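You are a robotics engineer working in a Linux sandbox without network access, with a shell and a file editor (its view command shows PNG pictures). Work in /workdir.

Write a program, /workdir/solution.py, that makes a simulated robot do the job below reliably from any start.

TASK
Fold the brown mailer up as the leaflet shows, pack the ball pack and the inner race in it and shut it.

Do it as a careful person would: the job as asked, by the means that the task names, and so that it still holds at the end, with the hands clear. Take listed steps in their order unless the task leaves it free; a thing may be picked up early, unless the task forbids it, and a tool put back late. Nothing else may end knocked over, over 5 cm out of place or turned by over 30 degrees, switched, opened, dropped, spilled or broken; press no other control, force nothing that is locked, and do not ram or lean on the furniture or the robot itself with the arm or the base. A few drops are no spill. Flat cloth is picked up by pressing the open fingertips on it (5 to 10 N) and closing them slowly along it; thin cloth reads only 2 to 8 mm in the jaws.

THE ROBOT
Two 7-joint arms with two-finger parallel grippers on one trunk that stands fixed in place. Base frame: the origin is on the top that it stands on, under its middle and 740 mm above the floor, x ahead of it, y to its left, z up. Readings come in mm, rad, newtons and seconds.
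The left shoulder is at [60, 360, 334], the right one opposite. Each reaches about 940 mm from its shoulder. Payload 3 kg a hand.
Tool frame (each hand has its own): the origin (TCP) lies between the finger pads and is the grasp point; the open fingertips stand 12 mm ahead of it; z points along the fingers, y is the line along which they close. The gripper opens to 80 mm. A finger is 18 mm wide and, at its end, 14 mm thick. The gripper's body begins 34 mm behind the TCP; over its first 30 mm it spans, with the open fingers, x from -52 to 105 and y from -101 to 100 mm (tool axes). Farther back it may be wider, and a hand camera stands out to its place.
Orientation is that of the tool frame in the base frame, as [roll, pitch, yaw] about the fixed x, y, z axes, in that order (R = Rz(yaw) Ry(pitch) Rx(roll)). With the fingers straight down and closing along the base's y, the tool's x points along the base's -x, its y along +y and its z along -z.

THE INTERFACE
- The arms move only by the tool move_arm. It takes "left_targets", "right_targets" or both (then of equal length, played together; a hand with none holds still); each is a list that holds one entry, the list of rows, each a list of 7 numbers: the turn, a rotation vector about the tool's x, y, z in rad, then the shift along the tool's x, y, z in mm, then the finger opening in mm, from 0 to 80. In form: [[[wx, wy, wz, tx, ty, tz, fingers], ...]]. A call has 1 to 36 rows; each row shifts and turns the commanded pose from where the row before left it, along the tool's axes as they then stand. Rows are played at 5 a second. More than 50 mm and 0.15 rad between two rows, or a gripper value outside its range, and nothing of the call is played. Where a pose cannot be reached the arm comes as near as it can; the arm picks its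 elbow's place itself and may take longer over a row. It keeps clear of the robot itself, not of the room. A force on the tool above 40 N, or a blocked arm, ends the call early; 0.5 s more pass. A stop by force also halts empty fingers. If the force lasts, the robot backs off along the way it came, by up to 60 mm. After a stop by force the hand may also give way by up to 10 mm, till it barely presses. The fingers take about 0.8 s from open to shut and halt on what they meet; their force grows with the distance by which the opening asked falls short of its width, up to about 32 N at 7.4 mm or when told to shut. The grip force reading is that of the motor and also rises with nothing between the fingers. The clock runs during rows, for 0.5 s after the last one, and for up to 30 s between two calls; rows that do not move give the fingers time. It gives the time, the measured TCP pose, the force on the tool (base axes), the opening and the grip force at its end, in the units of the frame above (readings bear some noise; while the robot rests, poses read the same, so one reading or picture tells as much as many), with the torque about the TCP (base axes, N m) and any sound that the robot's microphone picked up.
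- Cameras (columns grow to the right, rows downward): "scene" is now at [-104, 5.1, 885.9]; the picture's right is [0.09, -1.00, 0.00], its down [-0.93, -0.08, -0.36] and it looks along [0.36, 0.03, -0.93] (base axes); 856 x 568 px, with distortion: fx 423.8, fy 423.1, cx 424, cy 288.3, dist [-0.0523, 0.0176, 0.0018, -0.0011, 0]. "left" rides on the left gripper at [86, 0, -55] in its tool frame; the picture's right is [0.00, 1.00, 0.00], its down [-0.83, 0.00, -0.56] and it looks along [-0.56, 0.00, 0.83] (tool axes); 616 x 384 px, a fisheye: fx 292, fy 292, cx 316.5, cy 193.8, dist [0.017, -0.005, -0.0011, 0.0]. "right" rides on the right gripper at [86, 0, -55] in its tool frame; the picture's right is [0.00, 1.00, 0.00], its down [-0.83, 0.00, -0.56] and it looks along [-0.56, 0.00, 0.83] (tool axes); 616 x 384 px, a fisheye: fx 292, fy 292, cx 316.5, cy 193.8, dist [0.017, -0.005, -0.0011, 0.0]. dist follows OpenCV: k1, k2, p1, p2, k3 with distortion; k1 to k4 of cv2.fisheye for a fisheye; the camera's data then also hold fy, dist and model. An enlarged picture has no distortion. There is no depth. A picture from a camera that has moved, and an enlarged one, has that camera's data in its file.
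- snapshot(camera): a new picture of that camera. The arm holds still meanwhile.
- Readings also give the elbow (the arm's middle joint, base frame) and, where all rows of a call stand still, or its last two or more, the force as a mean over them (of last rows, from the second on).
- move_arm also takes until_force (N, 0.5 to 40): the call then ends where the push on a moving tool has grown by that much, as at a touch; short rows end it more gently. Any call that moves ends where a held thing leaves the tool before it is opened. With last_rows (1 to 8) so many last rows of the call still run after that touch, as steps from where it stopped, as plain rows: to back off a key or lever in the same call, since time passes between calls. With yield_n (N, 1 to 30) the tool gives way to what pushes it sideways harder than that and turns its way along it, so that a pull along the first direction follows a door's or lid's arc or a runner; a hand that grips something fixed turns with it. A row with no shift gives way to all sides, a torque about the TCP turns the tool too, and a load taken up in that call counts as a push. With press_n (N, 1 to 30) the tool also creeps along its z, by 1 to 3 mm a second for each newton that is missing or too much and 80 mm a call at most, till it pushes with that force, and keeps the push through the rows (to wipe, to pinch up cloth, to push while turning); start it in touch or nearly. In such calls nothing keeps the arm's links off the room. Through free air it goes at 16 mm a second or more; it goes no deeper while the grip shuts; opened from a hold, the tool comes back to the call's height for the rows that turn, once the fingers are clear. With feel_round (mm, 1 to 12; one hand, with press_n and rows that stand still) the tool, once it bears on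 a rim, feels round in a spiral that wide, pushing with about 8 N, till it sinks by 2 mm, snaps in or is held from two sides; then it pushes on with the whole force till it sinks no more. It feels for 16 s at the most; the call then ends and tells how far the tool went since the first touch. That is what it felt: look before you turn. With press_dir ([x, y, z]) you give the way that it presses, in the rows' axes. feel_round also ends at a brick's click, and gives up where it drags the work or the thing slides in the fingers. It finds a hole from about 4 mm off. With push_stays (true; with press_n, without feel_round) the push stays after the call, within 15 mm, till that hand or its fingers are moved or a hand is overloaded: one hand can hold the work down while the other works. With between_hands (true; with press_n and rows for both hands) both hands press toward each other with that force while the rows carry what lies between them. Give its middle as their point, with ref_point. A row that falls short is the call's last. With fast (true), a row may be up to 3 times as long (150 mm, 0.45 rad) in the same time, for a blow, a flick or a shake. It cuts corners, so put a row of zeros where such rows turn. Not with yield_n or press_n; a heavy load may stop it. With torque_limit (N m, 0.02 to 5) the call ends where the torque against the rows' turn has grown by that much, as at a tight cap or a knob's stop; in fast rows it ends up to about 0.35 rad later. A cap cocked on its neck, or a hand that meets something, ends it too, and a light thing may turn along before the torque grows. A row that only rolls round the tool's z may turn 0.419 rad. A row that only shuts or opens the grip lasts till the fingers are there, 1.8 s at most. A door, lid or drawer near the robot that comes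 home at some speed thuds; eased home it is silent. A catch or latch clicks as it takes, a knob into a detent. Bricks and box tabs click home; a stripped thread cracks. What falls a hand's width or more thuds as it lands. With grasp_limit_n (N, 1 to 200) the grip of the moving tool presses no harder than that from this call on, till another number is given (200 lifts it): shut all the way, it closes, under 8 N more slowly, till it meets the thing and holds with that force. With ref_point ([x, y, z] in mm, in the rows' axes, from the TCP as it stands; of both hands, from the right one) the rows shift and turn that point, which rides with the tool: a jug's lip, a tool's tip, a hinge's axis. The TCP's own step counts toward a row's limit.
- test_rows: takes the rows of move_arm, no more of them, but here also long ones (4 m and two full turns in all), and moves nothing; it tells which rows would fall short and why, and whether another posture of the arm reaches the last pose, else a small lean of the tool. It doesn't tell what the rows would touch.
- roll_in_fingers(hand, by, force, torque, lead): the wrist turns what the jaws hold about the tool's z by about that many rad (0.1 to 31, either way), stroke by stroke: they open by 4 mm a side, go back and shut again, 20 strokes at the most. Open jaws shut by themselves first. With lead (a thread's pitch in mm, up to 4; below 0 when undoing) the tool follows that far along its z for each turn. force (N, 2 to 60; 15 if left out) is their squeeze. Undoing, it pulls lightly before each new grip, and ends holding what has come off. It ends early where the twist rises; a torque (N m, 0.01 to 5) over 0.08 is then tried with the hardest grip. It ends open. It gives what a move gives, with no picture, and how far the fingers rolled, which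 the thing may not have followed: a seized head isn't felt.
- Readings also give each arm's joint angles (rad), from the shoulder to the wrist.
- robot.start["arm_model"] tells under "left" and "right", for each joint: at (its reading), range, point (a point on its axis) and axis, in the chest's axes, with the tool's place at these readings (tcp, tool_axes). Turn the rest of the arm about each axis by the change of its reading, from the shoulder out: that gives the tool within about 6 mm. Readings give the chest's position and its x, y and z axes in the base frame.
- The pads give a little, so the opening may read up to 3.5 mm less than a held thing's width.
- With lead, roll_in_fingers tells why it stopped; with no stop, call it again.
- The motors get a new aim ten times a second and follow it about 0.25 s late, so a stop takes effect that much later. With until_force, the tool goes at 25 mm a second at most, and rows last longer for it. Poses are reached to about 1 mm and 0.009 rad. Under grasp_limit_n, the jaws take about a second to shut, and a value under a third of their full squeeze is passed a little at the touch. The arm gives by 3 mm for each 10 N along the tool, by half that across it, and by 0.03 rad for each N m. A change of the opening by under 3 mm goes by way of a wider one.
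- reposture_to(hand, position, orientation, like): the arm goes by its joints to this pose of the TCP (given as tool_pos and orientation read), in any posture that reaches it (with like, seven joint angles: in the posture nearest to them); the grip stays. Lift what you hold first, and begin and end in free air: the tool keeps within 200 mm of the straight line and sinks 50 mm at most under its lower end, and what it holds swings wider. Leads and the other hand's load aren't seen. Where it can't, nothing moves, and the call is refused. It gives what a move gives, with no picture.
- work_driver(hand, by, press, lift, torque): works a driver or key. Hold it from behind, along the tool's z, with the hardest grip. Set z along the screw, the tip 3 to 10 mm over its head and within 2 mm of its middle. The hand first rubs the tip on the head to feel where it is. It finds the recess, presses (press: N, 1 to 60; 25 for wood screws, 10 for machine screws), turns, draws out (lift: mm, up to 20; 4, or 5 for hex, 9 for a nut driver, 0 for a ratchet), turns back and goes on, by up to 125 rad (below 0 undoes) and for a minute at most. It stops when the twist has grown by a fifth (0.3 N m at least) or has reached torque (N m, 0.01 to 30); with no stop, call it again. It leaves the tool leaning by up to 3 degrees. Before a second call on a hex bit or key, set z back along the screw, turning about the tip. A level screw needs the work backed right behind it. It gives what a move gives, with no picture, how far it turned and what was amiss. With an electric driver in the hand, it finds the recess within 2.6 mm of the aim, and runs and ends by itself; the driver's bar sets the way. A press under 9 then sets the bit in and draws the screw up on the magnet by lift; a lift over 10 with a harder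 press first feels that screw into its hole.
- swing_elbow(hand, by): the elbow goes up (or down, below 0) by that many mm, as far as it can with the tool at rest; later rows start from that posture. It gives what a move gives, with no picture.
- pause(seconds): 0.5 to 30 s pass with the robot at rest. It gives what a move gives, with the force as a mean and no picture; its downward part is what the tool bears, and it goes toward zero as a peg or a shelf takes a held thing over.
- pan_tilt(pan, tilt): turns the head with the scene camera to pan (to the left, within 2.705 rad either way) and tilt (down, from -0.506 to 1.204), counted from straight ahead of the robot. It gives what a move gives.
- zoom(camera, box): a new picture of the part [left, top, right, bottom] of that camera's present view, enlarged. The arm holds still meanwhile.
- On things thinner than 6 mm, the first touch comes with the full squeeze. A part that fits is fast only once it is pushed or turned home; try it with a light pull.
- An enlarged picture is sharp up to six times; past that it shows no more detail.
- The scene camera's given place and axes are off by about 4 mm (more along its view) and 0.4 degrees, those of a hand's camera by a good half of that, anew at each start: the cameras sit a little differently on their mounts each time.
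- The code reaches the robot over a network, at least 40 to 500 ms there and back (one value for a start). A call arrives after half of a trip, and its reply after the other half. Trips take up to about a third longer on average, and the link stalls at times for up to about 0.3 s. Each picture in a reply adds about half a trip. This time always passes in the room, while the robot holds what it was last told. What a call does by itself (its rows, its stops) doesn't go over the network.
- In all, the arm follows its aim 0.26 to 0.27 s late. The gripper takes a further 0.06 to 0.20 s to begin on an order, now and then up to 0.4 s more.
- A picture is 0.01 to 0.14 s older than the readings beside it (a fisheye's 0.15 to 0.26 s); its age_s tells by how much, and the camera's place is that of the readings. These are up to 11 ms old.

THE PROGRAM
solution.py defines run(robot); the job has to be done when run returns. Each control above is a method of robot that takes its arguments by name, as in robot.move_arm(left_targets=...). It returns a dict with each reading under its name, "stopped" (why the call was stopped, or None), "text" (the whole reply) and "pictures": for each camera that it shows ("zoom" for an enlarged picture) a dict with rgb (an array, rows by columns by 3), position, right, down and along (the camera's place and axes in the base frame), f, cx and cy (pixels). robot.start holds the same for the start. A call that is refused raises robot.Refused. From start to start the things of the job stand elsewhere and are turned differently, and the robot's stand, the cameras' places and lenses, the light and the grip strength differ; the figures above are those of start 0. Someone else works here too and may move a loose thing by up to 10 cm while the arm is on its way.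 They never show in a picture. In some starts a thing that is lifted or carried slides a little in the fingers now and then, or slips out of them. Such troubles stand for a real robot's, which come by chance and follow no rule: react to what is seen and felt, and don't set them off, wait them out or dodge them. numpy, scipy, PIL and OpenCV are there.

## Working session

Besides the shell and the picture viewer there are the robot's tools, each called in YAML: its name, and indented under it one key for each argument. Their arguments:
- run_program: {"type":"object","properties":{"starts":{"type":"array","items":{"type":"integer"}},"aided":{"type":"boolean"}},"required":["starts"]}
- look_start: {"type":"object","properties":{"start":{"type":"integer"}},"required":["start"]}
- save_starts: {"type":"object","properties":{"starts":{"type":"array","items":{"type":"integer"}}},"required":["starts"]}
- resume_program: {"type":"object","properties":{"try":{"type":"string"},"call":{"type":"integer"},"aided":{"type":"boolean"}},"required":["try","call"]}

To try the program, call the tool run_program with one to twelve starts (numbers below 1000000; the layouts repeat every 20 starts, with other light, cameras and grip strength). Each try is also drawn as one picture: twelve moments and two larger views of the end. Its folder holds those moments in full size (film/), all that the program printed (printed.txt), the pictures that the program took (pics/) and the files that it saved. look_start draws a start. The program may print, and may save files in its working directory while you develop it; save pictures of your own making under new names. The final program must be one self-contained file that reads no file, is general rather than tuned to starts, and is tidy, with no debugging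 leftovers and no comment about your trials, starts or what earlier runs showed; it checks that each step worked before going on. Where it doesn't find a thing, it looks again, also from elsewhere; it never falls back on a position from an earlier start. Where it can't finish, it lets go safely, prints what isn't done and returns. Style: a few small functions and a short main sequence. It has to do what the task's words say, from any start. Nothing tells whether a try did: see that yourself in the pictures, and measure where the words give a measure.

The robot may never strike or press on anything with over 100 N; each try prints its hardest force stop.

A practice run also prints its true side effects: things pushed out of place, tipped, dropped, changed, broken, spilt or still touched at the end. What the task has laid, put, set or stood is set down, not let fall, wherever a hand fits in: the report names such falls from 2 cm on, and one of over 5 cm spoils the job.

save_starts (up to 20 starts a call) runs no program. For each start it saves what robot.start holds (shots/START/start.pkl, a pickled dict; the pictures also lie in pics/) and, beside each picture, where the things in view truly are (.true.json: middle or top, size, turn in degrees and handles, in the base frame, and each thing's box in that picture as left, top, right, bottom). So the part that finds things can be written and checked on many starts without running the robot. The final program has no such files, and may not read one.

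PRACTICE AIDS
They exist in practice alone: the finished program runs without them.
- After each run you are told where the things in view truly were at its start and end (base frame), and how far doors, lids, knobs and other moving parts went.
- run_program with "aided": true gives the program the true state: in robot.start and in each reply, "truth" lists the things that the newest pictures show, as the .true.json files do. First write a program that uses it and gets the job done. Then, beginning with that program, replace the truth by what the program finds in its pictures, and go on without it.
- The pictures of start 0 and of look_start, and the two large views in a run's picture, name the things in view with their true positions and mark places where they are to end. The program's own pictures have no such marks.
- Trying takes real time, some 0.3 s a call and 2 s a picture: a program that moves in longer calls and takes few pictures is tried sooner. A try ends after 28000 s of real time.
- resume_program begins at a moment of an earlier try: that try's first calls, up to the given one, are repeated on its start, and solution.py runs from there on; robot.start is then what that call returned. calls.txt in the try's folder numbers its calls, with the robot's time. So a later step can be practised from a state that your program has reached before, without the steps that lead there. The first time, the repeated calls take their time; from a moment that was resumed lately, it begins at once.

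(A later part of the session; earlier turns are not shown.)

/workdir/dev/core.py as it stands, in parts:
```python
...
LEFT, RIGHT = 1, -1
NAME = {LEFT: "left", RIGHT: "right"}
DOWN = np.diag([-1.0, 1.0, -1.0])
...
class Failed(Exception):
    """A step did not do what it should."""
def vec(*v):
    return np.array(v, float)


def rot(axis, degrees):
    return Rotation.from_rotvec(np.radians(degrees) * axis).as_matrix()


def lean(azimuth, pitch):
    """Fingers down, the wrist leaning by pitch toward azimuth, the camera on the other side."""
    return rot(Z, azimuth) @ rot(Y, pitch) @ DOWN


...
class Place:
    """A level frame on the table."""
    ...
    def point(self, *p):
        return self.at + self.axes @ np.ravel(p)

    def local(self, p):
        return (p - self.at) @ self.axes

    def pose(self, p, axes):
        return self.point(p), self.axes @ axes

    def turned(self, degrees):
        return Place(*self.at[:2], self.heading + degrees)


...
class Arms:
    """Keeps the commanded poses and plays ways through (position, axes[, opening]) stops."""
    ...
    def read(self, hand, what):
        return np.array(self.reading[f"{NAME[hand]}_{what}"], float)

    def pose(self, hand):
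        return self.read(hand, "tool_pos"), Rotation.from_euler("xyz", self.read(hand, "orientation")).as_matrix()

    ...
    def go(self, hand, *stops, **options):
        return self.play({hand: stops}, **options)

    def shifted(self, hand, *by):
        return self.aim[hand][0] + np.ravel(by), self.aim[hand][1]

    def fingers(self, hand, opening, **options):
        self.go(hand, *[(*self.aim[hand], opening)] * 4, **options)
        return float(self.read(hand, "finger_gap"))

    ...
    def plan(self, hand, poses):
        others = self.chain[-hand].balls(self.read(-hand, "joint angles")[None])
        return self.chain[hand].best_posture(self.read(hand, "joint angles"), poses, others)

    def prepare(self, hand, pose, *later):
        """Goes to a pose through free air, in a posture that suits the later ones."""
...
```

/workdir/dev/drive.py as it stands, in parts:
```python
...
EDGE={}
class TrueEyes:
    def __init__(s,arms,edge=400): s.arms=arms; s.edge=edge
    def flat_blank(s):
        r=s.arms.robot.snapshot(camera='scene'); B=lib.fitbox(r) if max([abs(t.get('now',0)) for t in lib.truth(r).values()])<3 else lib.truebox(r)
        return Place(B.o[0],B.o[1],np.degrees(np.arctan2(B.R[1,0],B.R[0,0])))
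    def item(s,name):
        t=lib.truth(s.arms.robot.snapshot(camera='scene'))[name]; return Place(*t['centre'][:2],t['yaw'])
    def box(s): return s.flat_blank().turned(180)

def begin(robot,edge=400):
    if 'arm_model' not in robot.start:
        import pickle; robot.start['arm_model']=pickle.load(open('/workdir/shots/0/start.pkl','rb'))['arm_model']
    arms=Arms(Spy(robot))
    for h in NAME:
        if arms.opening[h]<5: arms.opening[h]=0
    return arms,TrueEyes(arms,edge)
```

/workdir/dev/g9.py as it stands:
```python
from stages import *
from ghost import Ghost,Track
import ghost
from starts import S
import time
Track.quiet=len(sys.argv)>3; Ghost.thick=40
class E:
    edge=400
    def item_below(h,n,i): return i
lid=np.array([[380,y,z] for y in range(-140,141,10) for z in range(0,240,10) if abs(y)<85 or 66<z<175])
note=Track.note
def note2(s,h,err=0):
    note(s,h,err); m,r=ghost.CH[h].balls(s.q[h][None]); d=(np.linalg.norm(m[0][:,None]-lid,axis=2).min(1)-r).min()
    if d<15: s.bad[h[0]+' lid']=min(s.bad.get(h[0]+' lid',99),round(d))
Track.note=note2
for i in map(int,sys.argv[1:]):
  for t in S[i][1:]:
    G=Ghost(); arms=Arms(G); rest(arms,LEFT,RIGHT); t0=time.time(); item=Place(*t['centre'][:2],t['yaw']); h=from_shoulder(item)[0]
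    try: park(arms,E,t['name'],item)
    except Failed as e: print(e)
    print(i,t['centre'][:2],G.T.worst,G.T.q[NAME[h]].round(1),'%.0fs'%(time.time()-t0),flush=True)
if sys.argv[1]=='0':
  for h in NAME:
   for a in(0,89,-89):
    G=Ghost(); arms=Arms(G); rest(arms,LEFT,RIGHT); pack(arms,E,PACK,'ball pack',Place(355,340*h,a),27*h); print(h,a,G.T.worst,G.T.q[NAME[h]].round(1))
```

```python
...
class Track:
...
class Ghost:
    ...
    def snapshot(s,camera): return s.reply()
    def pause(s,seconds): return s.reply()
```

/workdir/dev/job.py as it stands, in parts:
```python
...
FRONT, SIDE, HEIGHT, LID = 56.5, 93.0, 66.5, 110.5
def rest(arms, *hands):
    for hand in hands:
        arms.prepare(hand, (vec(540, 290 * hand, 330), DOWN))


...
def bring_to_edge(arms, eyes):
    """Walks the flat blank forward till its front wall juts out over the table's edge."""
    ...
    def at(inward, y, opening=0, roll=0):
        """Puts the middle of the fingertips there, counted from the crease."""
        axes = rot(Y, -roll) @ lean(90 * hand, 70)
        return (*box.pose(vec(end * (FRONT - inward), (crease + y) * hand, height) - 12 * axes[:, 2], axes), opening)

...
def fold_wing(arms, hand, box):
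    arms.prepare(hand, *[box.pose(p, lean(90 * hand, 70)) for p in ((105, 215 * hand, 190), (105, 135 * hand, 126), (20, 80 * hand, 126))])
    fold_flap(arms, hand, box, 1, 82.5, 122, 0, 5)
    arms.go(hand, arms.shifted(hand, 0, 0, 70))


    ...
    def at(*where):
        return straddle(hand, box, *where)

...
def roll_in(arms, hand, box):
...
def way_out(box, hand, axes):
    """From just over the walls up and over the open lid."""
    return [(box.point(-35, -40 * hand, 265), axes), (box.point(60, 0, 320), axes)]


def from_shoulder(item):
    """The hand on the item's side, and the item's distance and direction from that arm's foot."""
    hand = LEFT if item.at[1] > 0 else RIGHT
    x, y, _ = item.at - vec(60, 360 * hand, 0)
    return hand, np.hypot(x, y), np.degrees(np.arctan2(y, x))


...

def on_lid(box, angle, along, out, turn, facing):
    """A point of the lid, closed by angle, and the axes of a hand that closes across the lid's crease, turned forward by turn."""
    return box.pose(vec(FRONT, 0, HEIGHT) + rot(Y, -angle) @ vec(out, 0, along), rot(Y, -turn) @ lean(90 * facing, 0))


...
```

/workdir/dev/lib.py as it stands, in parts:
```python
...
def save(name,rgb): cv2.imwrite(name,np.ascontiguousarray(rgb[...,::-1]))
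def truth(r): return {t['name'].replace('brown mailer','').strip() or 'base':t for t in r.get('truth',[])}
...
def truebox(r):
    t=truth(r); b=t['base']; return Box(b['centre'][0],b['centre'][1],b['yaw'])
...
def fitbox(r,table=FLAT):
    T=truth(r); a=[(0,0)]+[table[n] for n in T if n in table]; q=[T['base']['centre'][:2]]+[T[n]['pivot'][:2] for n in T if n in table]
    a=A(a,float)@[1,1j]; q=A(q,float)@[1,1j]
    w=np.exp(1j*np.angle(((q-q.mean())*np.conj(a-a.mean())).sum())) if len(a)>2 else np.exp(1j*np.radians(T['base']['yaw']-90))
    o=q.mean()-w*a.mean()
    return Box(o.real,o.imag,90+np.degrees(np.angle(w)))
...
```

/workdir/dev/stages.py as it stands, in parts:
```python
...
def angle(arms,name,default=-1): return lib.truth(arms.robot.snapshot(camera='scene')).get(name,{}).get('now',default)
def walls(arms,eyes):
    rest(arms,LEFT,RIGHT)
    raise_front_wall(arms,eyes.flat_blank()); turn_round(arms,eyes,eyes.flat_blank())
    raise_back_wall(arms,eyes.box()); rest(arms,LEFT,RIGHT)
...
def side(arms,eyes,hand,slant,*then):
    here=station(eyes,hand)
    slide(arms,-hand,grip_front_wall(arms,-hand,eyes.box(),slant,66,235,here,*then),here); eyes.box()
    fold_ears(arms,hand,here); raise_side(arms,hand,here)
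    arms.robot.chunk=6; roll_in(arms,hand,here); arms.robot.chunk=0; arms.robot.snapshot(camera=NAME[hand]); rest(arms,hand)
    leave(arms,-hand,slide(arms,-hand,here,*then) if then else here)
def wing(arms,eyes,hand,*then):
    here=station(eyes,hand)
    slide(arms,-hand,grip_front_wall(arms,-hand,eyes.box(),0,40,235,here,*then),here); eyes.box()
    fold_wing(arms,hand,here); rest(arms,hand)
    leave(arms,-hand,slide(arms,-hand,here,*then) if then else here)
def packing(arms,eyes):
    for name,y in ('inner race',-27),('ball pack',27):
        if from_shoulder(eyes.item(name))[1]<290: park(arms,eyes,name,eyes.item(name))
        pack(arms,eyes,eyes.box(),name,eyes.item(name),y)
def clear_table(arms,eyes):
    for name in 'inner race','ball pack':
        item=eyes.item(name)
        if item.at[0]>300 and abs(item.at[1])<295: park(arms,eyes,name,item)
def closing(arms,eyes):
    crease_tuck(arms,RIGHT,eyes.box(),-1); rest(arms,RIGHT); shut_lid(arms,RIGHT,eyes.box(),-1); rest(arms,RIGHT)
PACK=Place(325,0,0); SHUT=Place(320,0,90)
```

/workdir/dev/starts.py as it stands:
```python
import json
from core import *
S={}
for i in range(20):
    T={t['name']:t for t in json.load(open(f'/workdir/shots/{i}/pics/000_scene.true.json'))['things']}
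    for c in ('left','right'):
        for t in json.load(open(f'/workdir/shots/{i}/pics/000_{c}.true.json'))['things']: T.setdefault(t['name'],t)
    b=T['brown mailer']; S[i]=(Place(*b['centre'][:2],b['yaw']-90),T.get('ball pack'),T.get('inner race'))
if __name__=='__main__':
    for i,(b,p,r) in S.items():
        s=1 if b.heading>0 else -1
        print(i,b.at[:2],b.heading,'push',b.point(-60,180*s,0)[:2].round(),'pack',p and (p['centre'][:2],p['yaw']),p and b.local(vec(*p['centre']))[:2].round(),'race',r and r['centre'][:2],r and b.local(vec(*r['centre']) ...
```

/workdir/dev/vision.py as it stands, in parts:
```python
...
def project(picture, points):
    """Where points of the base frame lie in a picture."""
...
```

```bash
cd /workdir/dev; python - <<'E'
s=open('job.py').read()
a=s.index('def from_shoulder'); b=s.index('def on_lid')
s=s[:a]+'''def from_foot(item):
    """The hand on the item's side, that arm's foot, and the item's distance and direction from it."""
    hand = LEFT if item.at[1] > 0 else RIGHT
    foot = vec(60, 360 * hand, 0)
    x, y, _ = item.at - foot
    return hand, foot, np.hypot(x, y), np.degrees(np.arctan2(y, x))


def take(arms, eyes, name, item, carry):
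    """Grips an item, leaning the more the nearer it lies to the arm's foot, and sets it down at the end of carry(axes)."""
    def grip(item):
        return item.point(0, 0, 9) - 12 * axes[:, 2]

    hand, _, distance, direction = from_foot(item)
    skew = (item.heading - direction + 45) % 90 - 45 if name == "ball pack" else -direction / 4
    axes = lean(direction + np.clip(skew, -20, 20), np.interp(distance, [140, 200, 310], [56, 40, 8]))
    way = carry(axes)
    arms.prepare(hand, (grip(item) + vec(40, 0, 170), axes), (grip(item), axes), *way)
    arms.go(hand, (grip(item) + 90 * Z, axes, 80), (grip(item) + 90 * Z, axes))
    p = grip(eyes.item_below(hand, name, item))
    arms.go(hand, (p + 25 * Z, axes), (p, axes), (p, axes), step=25)
    width = arms.fingers(hand, 0)
    if not 30 < width < 60:
        raise Failed(f"the {name} is not in the fingers")
    arms.go(hand, (p + 14 * Z, axes), *way[:-1], step=25)
    arms.go(hand, way[-1], step=3)
    arms.fingers(hand, width + 7)
    return hand


def park(arms, eyes, name, item):
    """Takes an item round the arm's foot and sets it down clear of the card, where a nearly upright hand can take it."""
    def carry(axes):
        pitch = np.degrees(np.arccos(-axes[2, 2]))
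        spots = [(max(distance, 160), k * direction, 23) for k in (0.75, 0.5, 0.25, 0)] + [(280, 0, 21), (280, 0, 9.5)]
        return [(foot + rot(Z, a) @ vec(r, 0, z) - 12 * lean(a, pitch)[:, 2], lean(0.8 * a, pitch)) for r, a, z in spots]

    hand, foot, distance, direction = from_foot(item)
    take(arms, eyes, name, item, carry)
    arms.fingers(hand, 80)
    arms.go(hand, arms.shifted(hand, 0, 0, 50), arms.shifted(hand, 60, -20 * hand, 150))
    rest(arms, hand)


def pack(arms, eyes, box, name, item, y):
    """Carries an item low over the table to the box, lifts it over the side wall and sets it down at y."""
    side = np.sign(box.local(item.at)[1])
    way = [box.pose((-12, *p), DOWN) for p in ((220 * side, 45), (150 * side, 108), (y, 108), (y, 47), (y, 37))]
    hand = take(arms, eyes, name, item, lambda axes: way)
    arms.go(hand, box.pose((-12, y, 120), DOWN), *way_out(box, hand, way[0][1]))
    rest(arms, hand)


'''+s[b:]
open('job.py','w').write(s)
s=open('stages.py').read()
s=s.replace("from_shoulder(eyes.item(name))[1]<290","from_foot(eyes.item(name))[2]<250").replace("('inner race',-27),('ball pack',27)","('inner race',-28),('ball pack',25)")
open('stages.py','w').write(s)
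s=open('g9.py').read()
s=s.replace("from_shoulder","from_foot").replace("""    try: park(arms,E,t['name'],item)
""","""    try:
        if from_foot(item)[2]<250: park(arms,E,t['name'],item)
        else: pack(arms,E,PACK,t['name'],item,27*h); print('direct',end=' ')
""").replace("(0,89,-89)","(0,30,-30)").replace("355,340*h","340,360*h")
open('g9.py','w').write(s)
E
(python g9.py 0 1 2 3 4 5 6 7 8 9 > /tmp/a.txt 2>&1 &  python g9.py 10 11 12 13 14 15 16 17 18 19 > /tmp/b.txt 2>&1; wait); cat /tmp/a.txt /tmp/b.txt | grep -v "] {} \[ 0.1 -0.2 .0.   2.3" | cut -c1-200
```

```text
0 [259.0, 381.0] {'l cell': (-1, 'take:232')} [ 0.1 -0.2  0.   2.3  0.   1.   0.1] 1s
1 [263.0, 397.0] {'l cell': (-17, 'take:235')} [ 0.1 -0.2  0.   2.3  0.   1.   0.1] 1s
direct 1 [340.0, -283.0] {'r stops': (4, 'take:239')} [ 0.1 -0.2 -0.   2.3 -0.   1.   0.1] 1s
direct 2 [350.0, 248.0] {'l stops': (4, 'take:239')} [ 0.1 -0.2 -0.   2.3 -0.   1.   0.1] 1s
3 [174.0, -260.0] {'r lid': (-6, 'take:235')} [ 0.1 -0.2 -0.   2.3 -0.   1.   0.1] 1s
direct 7 [334.0, -313.0] {'r stops': (4, 'take:239')} [ 0.1 -0.2 -0.   2.3 -0.   1.   0.1] 1s
1 0 {'l stops': (4, 'take:239')} [ 0.1 -0.2 -0.   2.3 -0.   1.   0.1]
1 30 {'l stops': (4, 'take:239')} [ 0.1 -0.2 -0.   2.3 -0.   1.   0.1]
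1 -30 {'l stops': (4, 'take:239'), 'l lid': (-4, 'take:240')} [ 0.1 -0.2 -0.   2.3 -0.   1.   0.1]
-1 0 {'r stops': (4, 'take:239')} [ 0.1 -0.2 -0.   2.3 -0.   1.   0.1]
-1 30 {'r stops': (4, 'take:239')} [ 0.1 -0.2  0.   2.3  0.   1.   0.1]
-1 -30 {'r stops': (4, 'take:239')} [ 0.1 -0.2 -0.   2.3 -0.   1.   0.1]
10 [139.0, 246.0] {'l lid': (-18, 'take:239')} [ 0.1 -0.2 -0.   2.3 -0.   1.   0.1] 1s
10 [69.0, -221.0] {'r mast': (1, 'take:233'), 'r lid': (-17, 'take:239')} [ 0.1 -0.2 -0.   2.3 -0.   1.   0.1] 1s
direct 11 [324.0, 324.0] {'l stops': (4, 'take:239')} [ 0.1 -0.2 -0.   2.3 -0.   1.   0.1] 1s
12 [259.0, 460.0] {'l cell': (-40, 'take:233')} [ 0.1 -0.2 -0.   2.3 -0.   1.   0.1] 1s
direct 12 [346.0, -238.0] {'r stops': (4, 'take:239')} [ 0.1 -0.2 -0.   2.3 -0.   1.   0.1] 1s
direct 14 [331.0, -247.0] {'r stops': (4, 'take:239')} [ 0.1 -0.2 -0.   2.3 -0.   1.   0.1] 1s
direct 15 [333.0, 278.0] {'l stops': (4, 'take:239')} [ 0.1 -0.2 -0.   2.3 -0.   1.   0.1] 1s
direct 15 [329.0, -415.0] {'r post': (-4, 'take:232'), 'r stops': (1, 'take:239')} [ 0.1 -0.2 -0.   2.3 -0.   1.   0.1] 1s
direct 16 [311.0, 333.0] {'l stops': (4, 'take:239')} [ 0.1 -0.2 -0.   2.3 -0.   1.   0.1] 1s
18 [246.0, 388.0] {'l cell': (-8, 'take:232')} [ 0.1 -0.2 -0.   2.3 -0.   1.   0.1] 1s
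direct 18 [314.0, -338.0] {'r stops': (4, 'take:239')} [ 0.1 -0.2 -0.   2.3 -0.   1.   0.1] 1s
direct 19 [342.0, 243.0] {'l lid': (12, 'take:233'), 'l stops': (4, 'take:239')} [ 0.1 -0.2 -0.   2.3 -0.   1.   0.1] 1s
```

```bash
cd /workdir/dev; python - <<'E'
s=open('job.py').read()
a=s.index('def from_foot'); b=s.index('def on_lid')
s=s[:a]+'''def from_foot(item):
    """The hand on the item's side, that arm's foot, and the item's distance and direction from it."""
    hand = LEFT if item.at[1] > 0 else RIGHT
    foot = vec(60, 360 * hand, 0)
    x, y, _ = item.at - foot
    return hand, foot, np.hypot(x, y), np.degrees(np.arctan2(y, x))


def around(item, axes, above=0):
    """The pose that has the fingertips half way down an item, or that much higher."""
    return item.point(0, 0, 9 + above) - 12 * axes[:, 2], axes


def choose_grip(arms, name, item):
    """Azimuth and pitch of the most upright grip that leaves the arm room."""
    hand, _, _, direction = from_foot(item)
    tried = []
    for pitch in 12, 25, 40, 55:
        for azimuth in direction + np.arange(-75, 76, 15):
            skew = abs((item.heading - azimuth + 45) % 90 - 45) * (name == "ball pack")
            if skew < 26:
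                room = arms.plan(hand, [around(item, lean(azimuth, pitch), above) for above in (130, 0)])[1]
                tried.append((room - skew / 3 - abs(azimuth) / 20, azimuth, pitch))
        if max(tried)[0] > 10:
            break
    return max(tried)[1:]


def carry(arms, eyes, name, item, axes, way):
    """Grips an item and sets it down at the end of a way."""
    hand = from_foot(item)[0]
    arms.prepare(hand, around(item, axes, 130), around(item, axes), *way)
    arms.go(hand, *[(*around(item, axes, 90), 80)] * 4)
    item = eyes.item_below(hand, name, item)
    arms.go(hand, *[around(item, axes, above) for above in (25, 0, 0)], step=25)
    width = arms.fingers(hand, 0)
    if not 30 < width < 60:
        raise Failed(f"the {name} is not in the fingers")
    arms.go(hand, around(item, axes, 14), *way[:-1], step=25)
    arms.go(hand, way[-1], step=3)
    arms.fingers(hand, width + 7)


def park(arms, eyes, name, item, azimuth, pitch):
    """Takes an item round the arm's foot and sets it down clear of the card, where a nearly upright hand can take it."""
    hand, foot, distance, direction = from_foot(item)
    stops = [(max(distance, 165), k, 14) for k in (0.75, 0.5, 0.25, 0)] + [(285, 0, 12), (285, 0, 0.5)]
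    way = [around(Place(*(foot + r * rot(Z, k * direction)[:, 0])[:2], 0), lean(k * azimuth, max(pitch, 12)), z) for r, k, z in stops]
    carry(arms, eyes, name, item, lean(azimuth, pitch), way)
    arms.go(hand, (*arms.shifted(hand, 0, 0, 0), 80), *[arms.shifted(hand, 0, 0, z) for z in (0, 0, 50)], arms.shifted(hand, 60, -20 * hand, 150))
    rest(arms, hand)


def pack(arms, eyes, box, name, item, azimuth, pitch, y):
    """Carries an item low over the table to the box, lifts it over the side wall and sets it down at y."""
    hand, side = from_foot(item)[0], np.sign(box.local(item.at)[1])
    way = [box.pose((-12, 205 * side, 48), lean(0, 8))] + [box.pose((-12, *p), DOWN) for p in ((150 * side, 108), (y, 108), (y, 47), (y, 37))]
    carry(arms, eyes, name, item, lean(azimuth, pitch), way)
    arms.go(hand, box.pose((-12, y, 120), DOWN), *way_out(box, hand, way[-1][1]))
    rest(arms, hand)


'''+s[b:]
open('job.py','w').write(s)
s=open('stages.py').read()
a=s.index('def packing'); b=s.index('def closing')
s=s[:a]+'''def packing(arms,eyes):
    for name,y in ('inner race',-28),('ball pack',25):
        item=eyes.item(name); grip=choose_grip(arms,name,item); print(name,item.at,grip)
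        pack(arms,eyes,eyes.box(),name,item,*grip,y)
def clear_table(arms,eyes):
    for name in 'inner race','ball pack':
        item=eyes.item(name); grip=choose_grip(arms,name,item); print(name,item.at,grip)
        if grip[1]>25 or item.at[0]>300 and abs(item.at[1])<295: park(arms,eyes,name,item,*grip)
'''+s[b:]
open('stages.py','w').write(s)
s=open('g9.py').read()
s=s.replace("""        if from_foot(item)[2]<250: park(arms,E,t['name'],item)
        else: pack(arms,E,PACK,t['name'],item,27*h); print('direct',end=' ')
""","""        g=choose_grip(arms,t['name'],item); print(np.round(g),end=' '); LID[0]=g[1]<=25
        if g[1]>25: park(arms,E,t['name'],item,*g)
        else: pack(arms,E,PACK,t['name'],item,*g,27*h); print('direct',end=' ')
""").replace("pack(arms,E,PACK,'ball pack',Place(340,360*h,a),27*h); print(h,a,","LID[0]=1; it=Place(345,360*h,a); g=choose_grip(arms,'ball pack',it); pack(arms,E,PACK,'ball pack',it,*g,27*h); print(h,a,g,").replace("if d<15:","if d<15 and LID[0]:").replace("note=Track.note","note=Track.note; LID=[0]")
open('g9.py','w').write(s)
E
(python g9.py 0 1 2 3 4 5 6 7 8 9 > /tmp/a.txt 2>&1 &  python g9.py 10 11 12 13 14 15 16 17 18 19 > /tmp/b.txt 2>&1; wait); cat /tmp/a.txt /tmp/b.txt | sed 's/\[ 0.1 -0.2 .0.   2.3 .0.   1.   0.1\]//' | cut -c1-200
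```

```text
[-39.  55.] 0 [259.0, 381.0] {}  9s
[21. 40.] 0 [225.0, -296.0] {}  12s
[-20.  40.] 1 [263.0, 397.0] {}  7s
[ 0. 12.] direct 1 [340.0, -283.0] {'r stops': (13, 'carry:253')}  4s
[24. 12.] direct 2 [350.0, 248.0] {'l lid': (-1, 'carry:253'), 'l stops': (13, 'carry:253')}  3s
[18. 40.] 2 [230.0, -305.0] {}  10s
[-1. 55.] 3 [224.0, 314.0] {}  9s
[41. 55.] 3 [174.0, -260.0] {}  16s
[-10.  25.] direct 4 [299.0, 316.0] {'l stops': (13, 'carry:253'), 'l lid': (15, 'carry:254')}  6s
[23. 55.] 4 [210.0, -295.0] {}  17s
[ 1. 40.] 5 [225.0, 319.0] {'l stops': (13, 'carry:247')}  7s
[23. 40.] 5 [224.0, -289.0] {}  15s
[-7. 25.] direct 6 [303.0, 393.0] {'l stops': (13, 'carry:253'), 'l lid': (7, 'carry:254')}  8s
[-0. 40.] 6 [257.0, -361.0] {}  15s
[-32.  55.] 7 [231.0, 354.0] {}  11s
[10. 12.] direct 7 [334.0, -313.0] {'r stops': (11, 'carry:247')}  6s
[20. 40.] 8 [277.0, 322.0] {}  9s
[20. 55.] 8 [209.0, -305.0] {}  18s
[-10.  55.] 9 [217.0, 333.0] {}  8s
[ 7. 55.] 9 [203.0, -343.0] {}  19s
1 0 (np.float64(0.0), 12) {'l stops': (13, 'carry:253'), 'l lid': (8, 'carry:254')} 
1 30 (np.float64(30.0), 12) {'l stops': (13, 'carry:247'), 'l lid': (11, 'carry:254')} 
1 -30 (np.float64(-30.0), 12) {'l stops': (13, 'carry:247'), 'l lid': (4, 'carry:254')} 
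-1 0 (np.float64(0.0), 12) {'r stops': (13, 'carry:253')} 
-1 30 (np.float64(30.0), 12) {'r stops': (13, 'carry:247')} 
-1 -30 (np.float64(-30.0), 12) {'r stops': (13, 'carry:247')} 
[-55.  55.] 10 [139.0, 246.0] {}  6s
[26. 55.] 10 [69.0, -221.0] {'r stops': (6, 'carry:246')}  18s
[ 7. 25.] direct 11 [324.0, 324.0] {'l stops': (13, 'carry:253'), 'l lid': (14, 'carry:254')}  5s
[ 5. 40.] 11 [231.0, -346.0] {'r stops': (15, 'carry:247')}  11s
[-33.  55.] 12 [259.0, 460.0] {}  10s
[ 8. 12.] direct 12 [346.0, -238.0] {'r lid': (8, 'carry:247'), 'r stops': (13, 'carry:253')}  5s
[ 9. 55.] 13 [209.0, 303.0] {}  10s
[11. 40.] 13 [228.0, -326.0] {'r stops': (15, 'carry:247')}  11s
[-34.  25.] direct 14 [303.0, 345.0] {'l stops': (13, 'carry:253'), 'l lid': (9, 'carry:254')}  5s
[ 8. 12.] direct 14 [331.0, -247.0] {'r stops': (13, 'carry:253')}  5s
[13. 25.] direct 15 [333.0, 278.0] {'l lid': (14, 'carry:253'), 'l stops': (13, 'carry:253')}  7s
[48. 25.] direct 15 [329.0, -415.0] {'r stops': (13, 'carry:253')}  10s
[-6. 25.] direct 16 [311.0, 333.0] {'l stops': (13, 'carry:253'), 'l lid': (12, 'carry:254')}  8s
[27. 55.] 16 [190.0, -293.0] {}  20s
[-24.  40.] 17 [262.0, 327.0] {}  10s
[18. 25.] direct 17 [288.0, -286.0] {'r stops': (13, 'carry:253')}  11s
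[-51.  55.] 18 [246.0, 388.0] {}  9s
[ 5. 25.] direct 18 [314.0, -338.0] {'r stops': (13, 'carry:253')}  10s
[ 7. 12.] direct 19 [342.0, 243.0] {'l lid': (5, 'carry:247'), 'l stops': (13, 'carry:253')}  4s
[ 6. 25.] direct 19 [302.0, -336.0] {'r stops': (13, 'carry:253')}  10s
```

```bash
cd /workdir/dev; sed -i 's/(-12, 205 \* side, 48)/(-15, 205 * side, 48)/; s/box.pose((-12, \*p), DOWN)/box.pose((-15, *p), DOWN)/; s/box.pose((-12, y, 120)/box.pose((-15, y, 120)/' job.py
python - <<'E'
s=open('drive.py').read()
a=s.index('class TrueEyes'); b=s.index('def begin')
s=s[:a]+'''import json,vision
class TrueEyes:
    def __init__(s,arms,edge=400): s.arms=arms; s.edge=edge; s.k=0
    def shot(s,camera,zoom=None):
        r=s.arms.robot.zoom(camera=camera,box=zoom) if zoom else s.arms.robot.snapshot(camera=camera)
        pic=r['pictures']['zoom' if zoom else camera]; s.k+=1; name='look%03d'%s.k
        tag='/'.join(x.name for x in traceback.extract_stack() if x.filename.endswith(('job.py','stages.py','drive.py')) and x.name!='shot')
        lib.save(name+'.png',pic['rgb'])
        meta={k:(v.tolist() if hasattr(v,'tolist') else v) for k,v in pic.items() if k!='rgb'}
        meta.update(tag=tag,camera=camera,zoom=zoom,truth=r.get('truth'),joints={h:list(r[h+'_joint angles']) for h in('left','right')},gaps={h:r[h+'_finger_gap'] for h in('left','right')})
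        json.dump(meta,open(name+'.json','w')); return r
    def flat_blank(s):
        r=s.shot('scene'); T=lib.truth(r); flat=max([abs(t.get('now',0)) for t in T.values()])<3
        px=vision.project(r['pictures']['scene'],np.array([[x,y,0] for x in(-60 if flat else 60,700) for y in(-330,330)]))
        s.shot('scene',[int(v) for v in(*px.min(0),*px.max(0))])
        if 'base' not in T: raise Failed('no base seen')
        B=lib.fitbox(r) if flat else lib.truebox(r)
        return Place(B.o[0],B.o[1],np.degrees(np.arctan2(B.R[1,0],B.R[0,0])))
    def calibrate(s):
        b=s.flat_blank()
        for az in -90,90:
            axes=lean(az,20); s.arms.prepare(RIGHT,(vec(max(b.at[0],250),b.at[1],330)-axes@vec(86,0,-55)+60*rot(Z,-az)[:,0]*0,axes)); s.arms.robot.pause(seconds=0.5); s.shot('right')
        rest(s.arms,RIGHT)
    def aside(s,hand):
        s.arms.prepare(hand,(vec(370,310*hand,220),lean(0,45))); r=s.shot(NAME[hand]); rest(s.arms,hand); return r
    def item(s,name):
        T=lib.truth(s.shot('scene'))
        if name not in T: T=lib.truth(s.aside(LEFT if name=='ball pack' else RIGHT))
        t=T[name]; return Place(*t['centre'][:2],t['yaw'])
    def item_below(s,hand,name,item):
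        t=lib.truth(s.shot(NAME[hand])).get(name)
        if t and np.hypot(*(item.at[:2]-t['centre'][:2]))>2: print('MOVED',name,item.at,t['centre'])
        return Place(*t['centre'][:2],t['yaw']) if t else item
    def box(s): return s.flat_blank().turned(180)

'''+s[b:]
open('drive.py','w').write(s)
s=open('stages.py').read()
s=s.replace("arms.robot.chunk=6; roll_in(arms,hand,here); arms.robot.chunk=0; arms.robot.snapshot(camera=NAME[hand]);","roll_in(arms,hand,here); eyes.shot(NAME[hand]);")
s=s.replace("fold_wing(arms,hand,here); rest","arms.robot.chunk=8; fold_wing(arms,hand,here); arms.robot.chunk=0; rest")
s=s.replace("def walls(arms,eyes):\n    rest(arms,LEFT,RIGHT)\n","def walls(arms,eyes):\n")
open('stages.py','w').write(s)
E
cat > ../solution.py <<'E'
import sys; sys.path.insert(0,'/workdir/dev')
from stages import *
def run(robot):
    arms,eyes=begin(robot)
    try:
        rest(arms,LEFT,RIGHT); eyes.calibrate(); eyes.aside(LEFT); eyes.aside(RIGHT); clear_table(arms,eyes)
        bring_to_edge(arms,eyes); walls(arms,eyes)
        side(arms,eyes,LEFT,35); side(arms,eyes,RIGHT,0,PACK)
        try: packing(arms,eyes)
        except Failed as e:
            print('FAILED',e)
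            for h in NAME: arms.go(h,(vec(*arms.aim[h][0][:2],330),arms.aim[h][1])); rest(arms,h)
        wing(arms,eyes,RIGHT); wing(arms,eyes,LEFT,Place(320,0,0),SHUT)
        arms.robot.chunk=6
        closing(arms,eyes)
        arms.robot.pause(seconds=3)
    except Failed as e: print('FAILED',e)
    eyes.box()
E
cat > g12.py <<'E'
from stages import *
from ghost import Ghost,Track
import drive
from starts import S
G=Ghost(); arms=Arms(G); rest(arms,LEFT,RIGHT)
class E(TrueEyes):
    def shot(s,*a): pass
    def flat_blank(s): return s.b
e=E(arms)
for i in (0,2,5,7,10,13):
    e.b=S[i][0]; print(i,e.b.at); e.calibrate()
e.aside(LEFT); e.aside(RIGHT); print(G.T.worst)
E
python g12.py
```

```text
0 [230. -18.   0.]
  [arm]  {'r leaflet': 5, 'r cell': 9, 'r stops': 9, 'astray': 74} {'r': [0.6, -0.7, 0.4, 3.0, 0.8, 0.7, 1.9]}
  [arm]  {'r cell': 14, 'r leaflet': 10} {'r': [0.6, -0.0, 0.5, 2.3, -0.1, 1.2, -0.3]}
2 [220. -15.   0.]
  [arm]  {'r leaflet': 6, 'r cell': 10, 'r stops': 10, 'astray': 74} {'r': [0.6, -0.7, 0.5, 3.0, 0.8, 0.7, 1.9]}
  [arm]  {'r cell': 14, 'r leaflet': 12} {'r': [0.7, -0.0, 0.5, 2.3, -0.1, 1.2, -0.3]}
5 [198. -24.   0.]
  [arm]  {'r leaflet': 1, 'r cell': 10, 'r stops': 8, 'astray': 74} {'r': [0.5, -0.8, 0.5, 3.0, 0.8, 0.7, 1.9]}
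  [arm]  {'r cell': 13, 'r leaflet': 7} {'r': [0.8, -0.0, 0.4, 2.3, -0.1, 1.2, -0.3]}
7 [190.  -7.   0.]
  [arm]  {'r leaflet': 9, 'r cell': 13, 'r stops': 13, 'astray': 74} {'r': [0.6, -0.7, 0.5, 2.9, 0.8, 0.7, 1.9]}
  [arm]  {'r leaflet': 15} {'r': [0.7, 0.0, 0.5, 2.2, -0.1, 1.2, -0.3]}
10 [232.   9.   0.]
  [arm]  {'astray': 74} {}
13 [273.  32.   0.]
{'r leaflet': (1, ''), 'r cell': (9, ''), 'r stops': (8, '')}
```

```bash
cd /workdir/dev; python - <<'E'
s=open('drive.py').read()
a=s.index("        for az in -90,90"); b=s.index("        rest(s.arms,RIGHT)")
s=s[:a]+'''        for az in 0,180:
            axes=lean(az,30); s.arms.prepare(RIGHT,(vec(320,0,360)-axes@vec(86,0,-55),axes)); s.shot('right')
'''+s[b:]
open('drive.py','w').write(s)
E
sed -i 's/(0,2,5,7,10,13)/(0,)/' g12.py; python g12.py
```

```text
0 [230. -18.   0.]
{}
```

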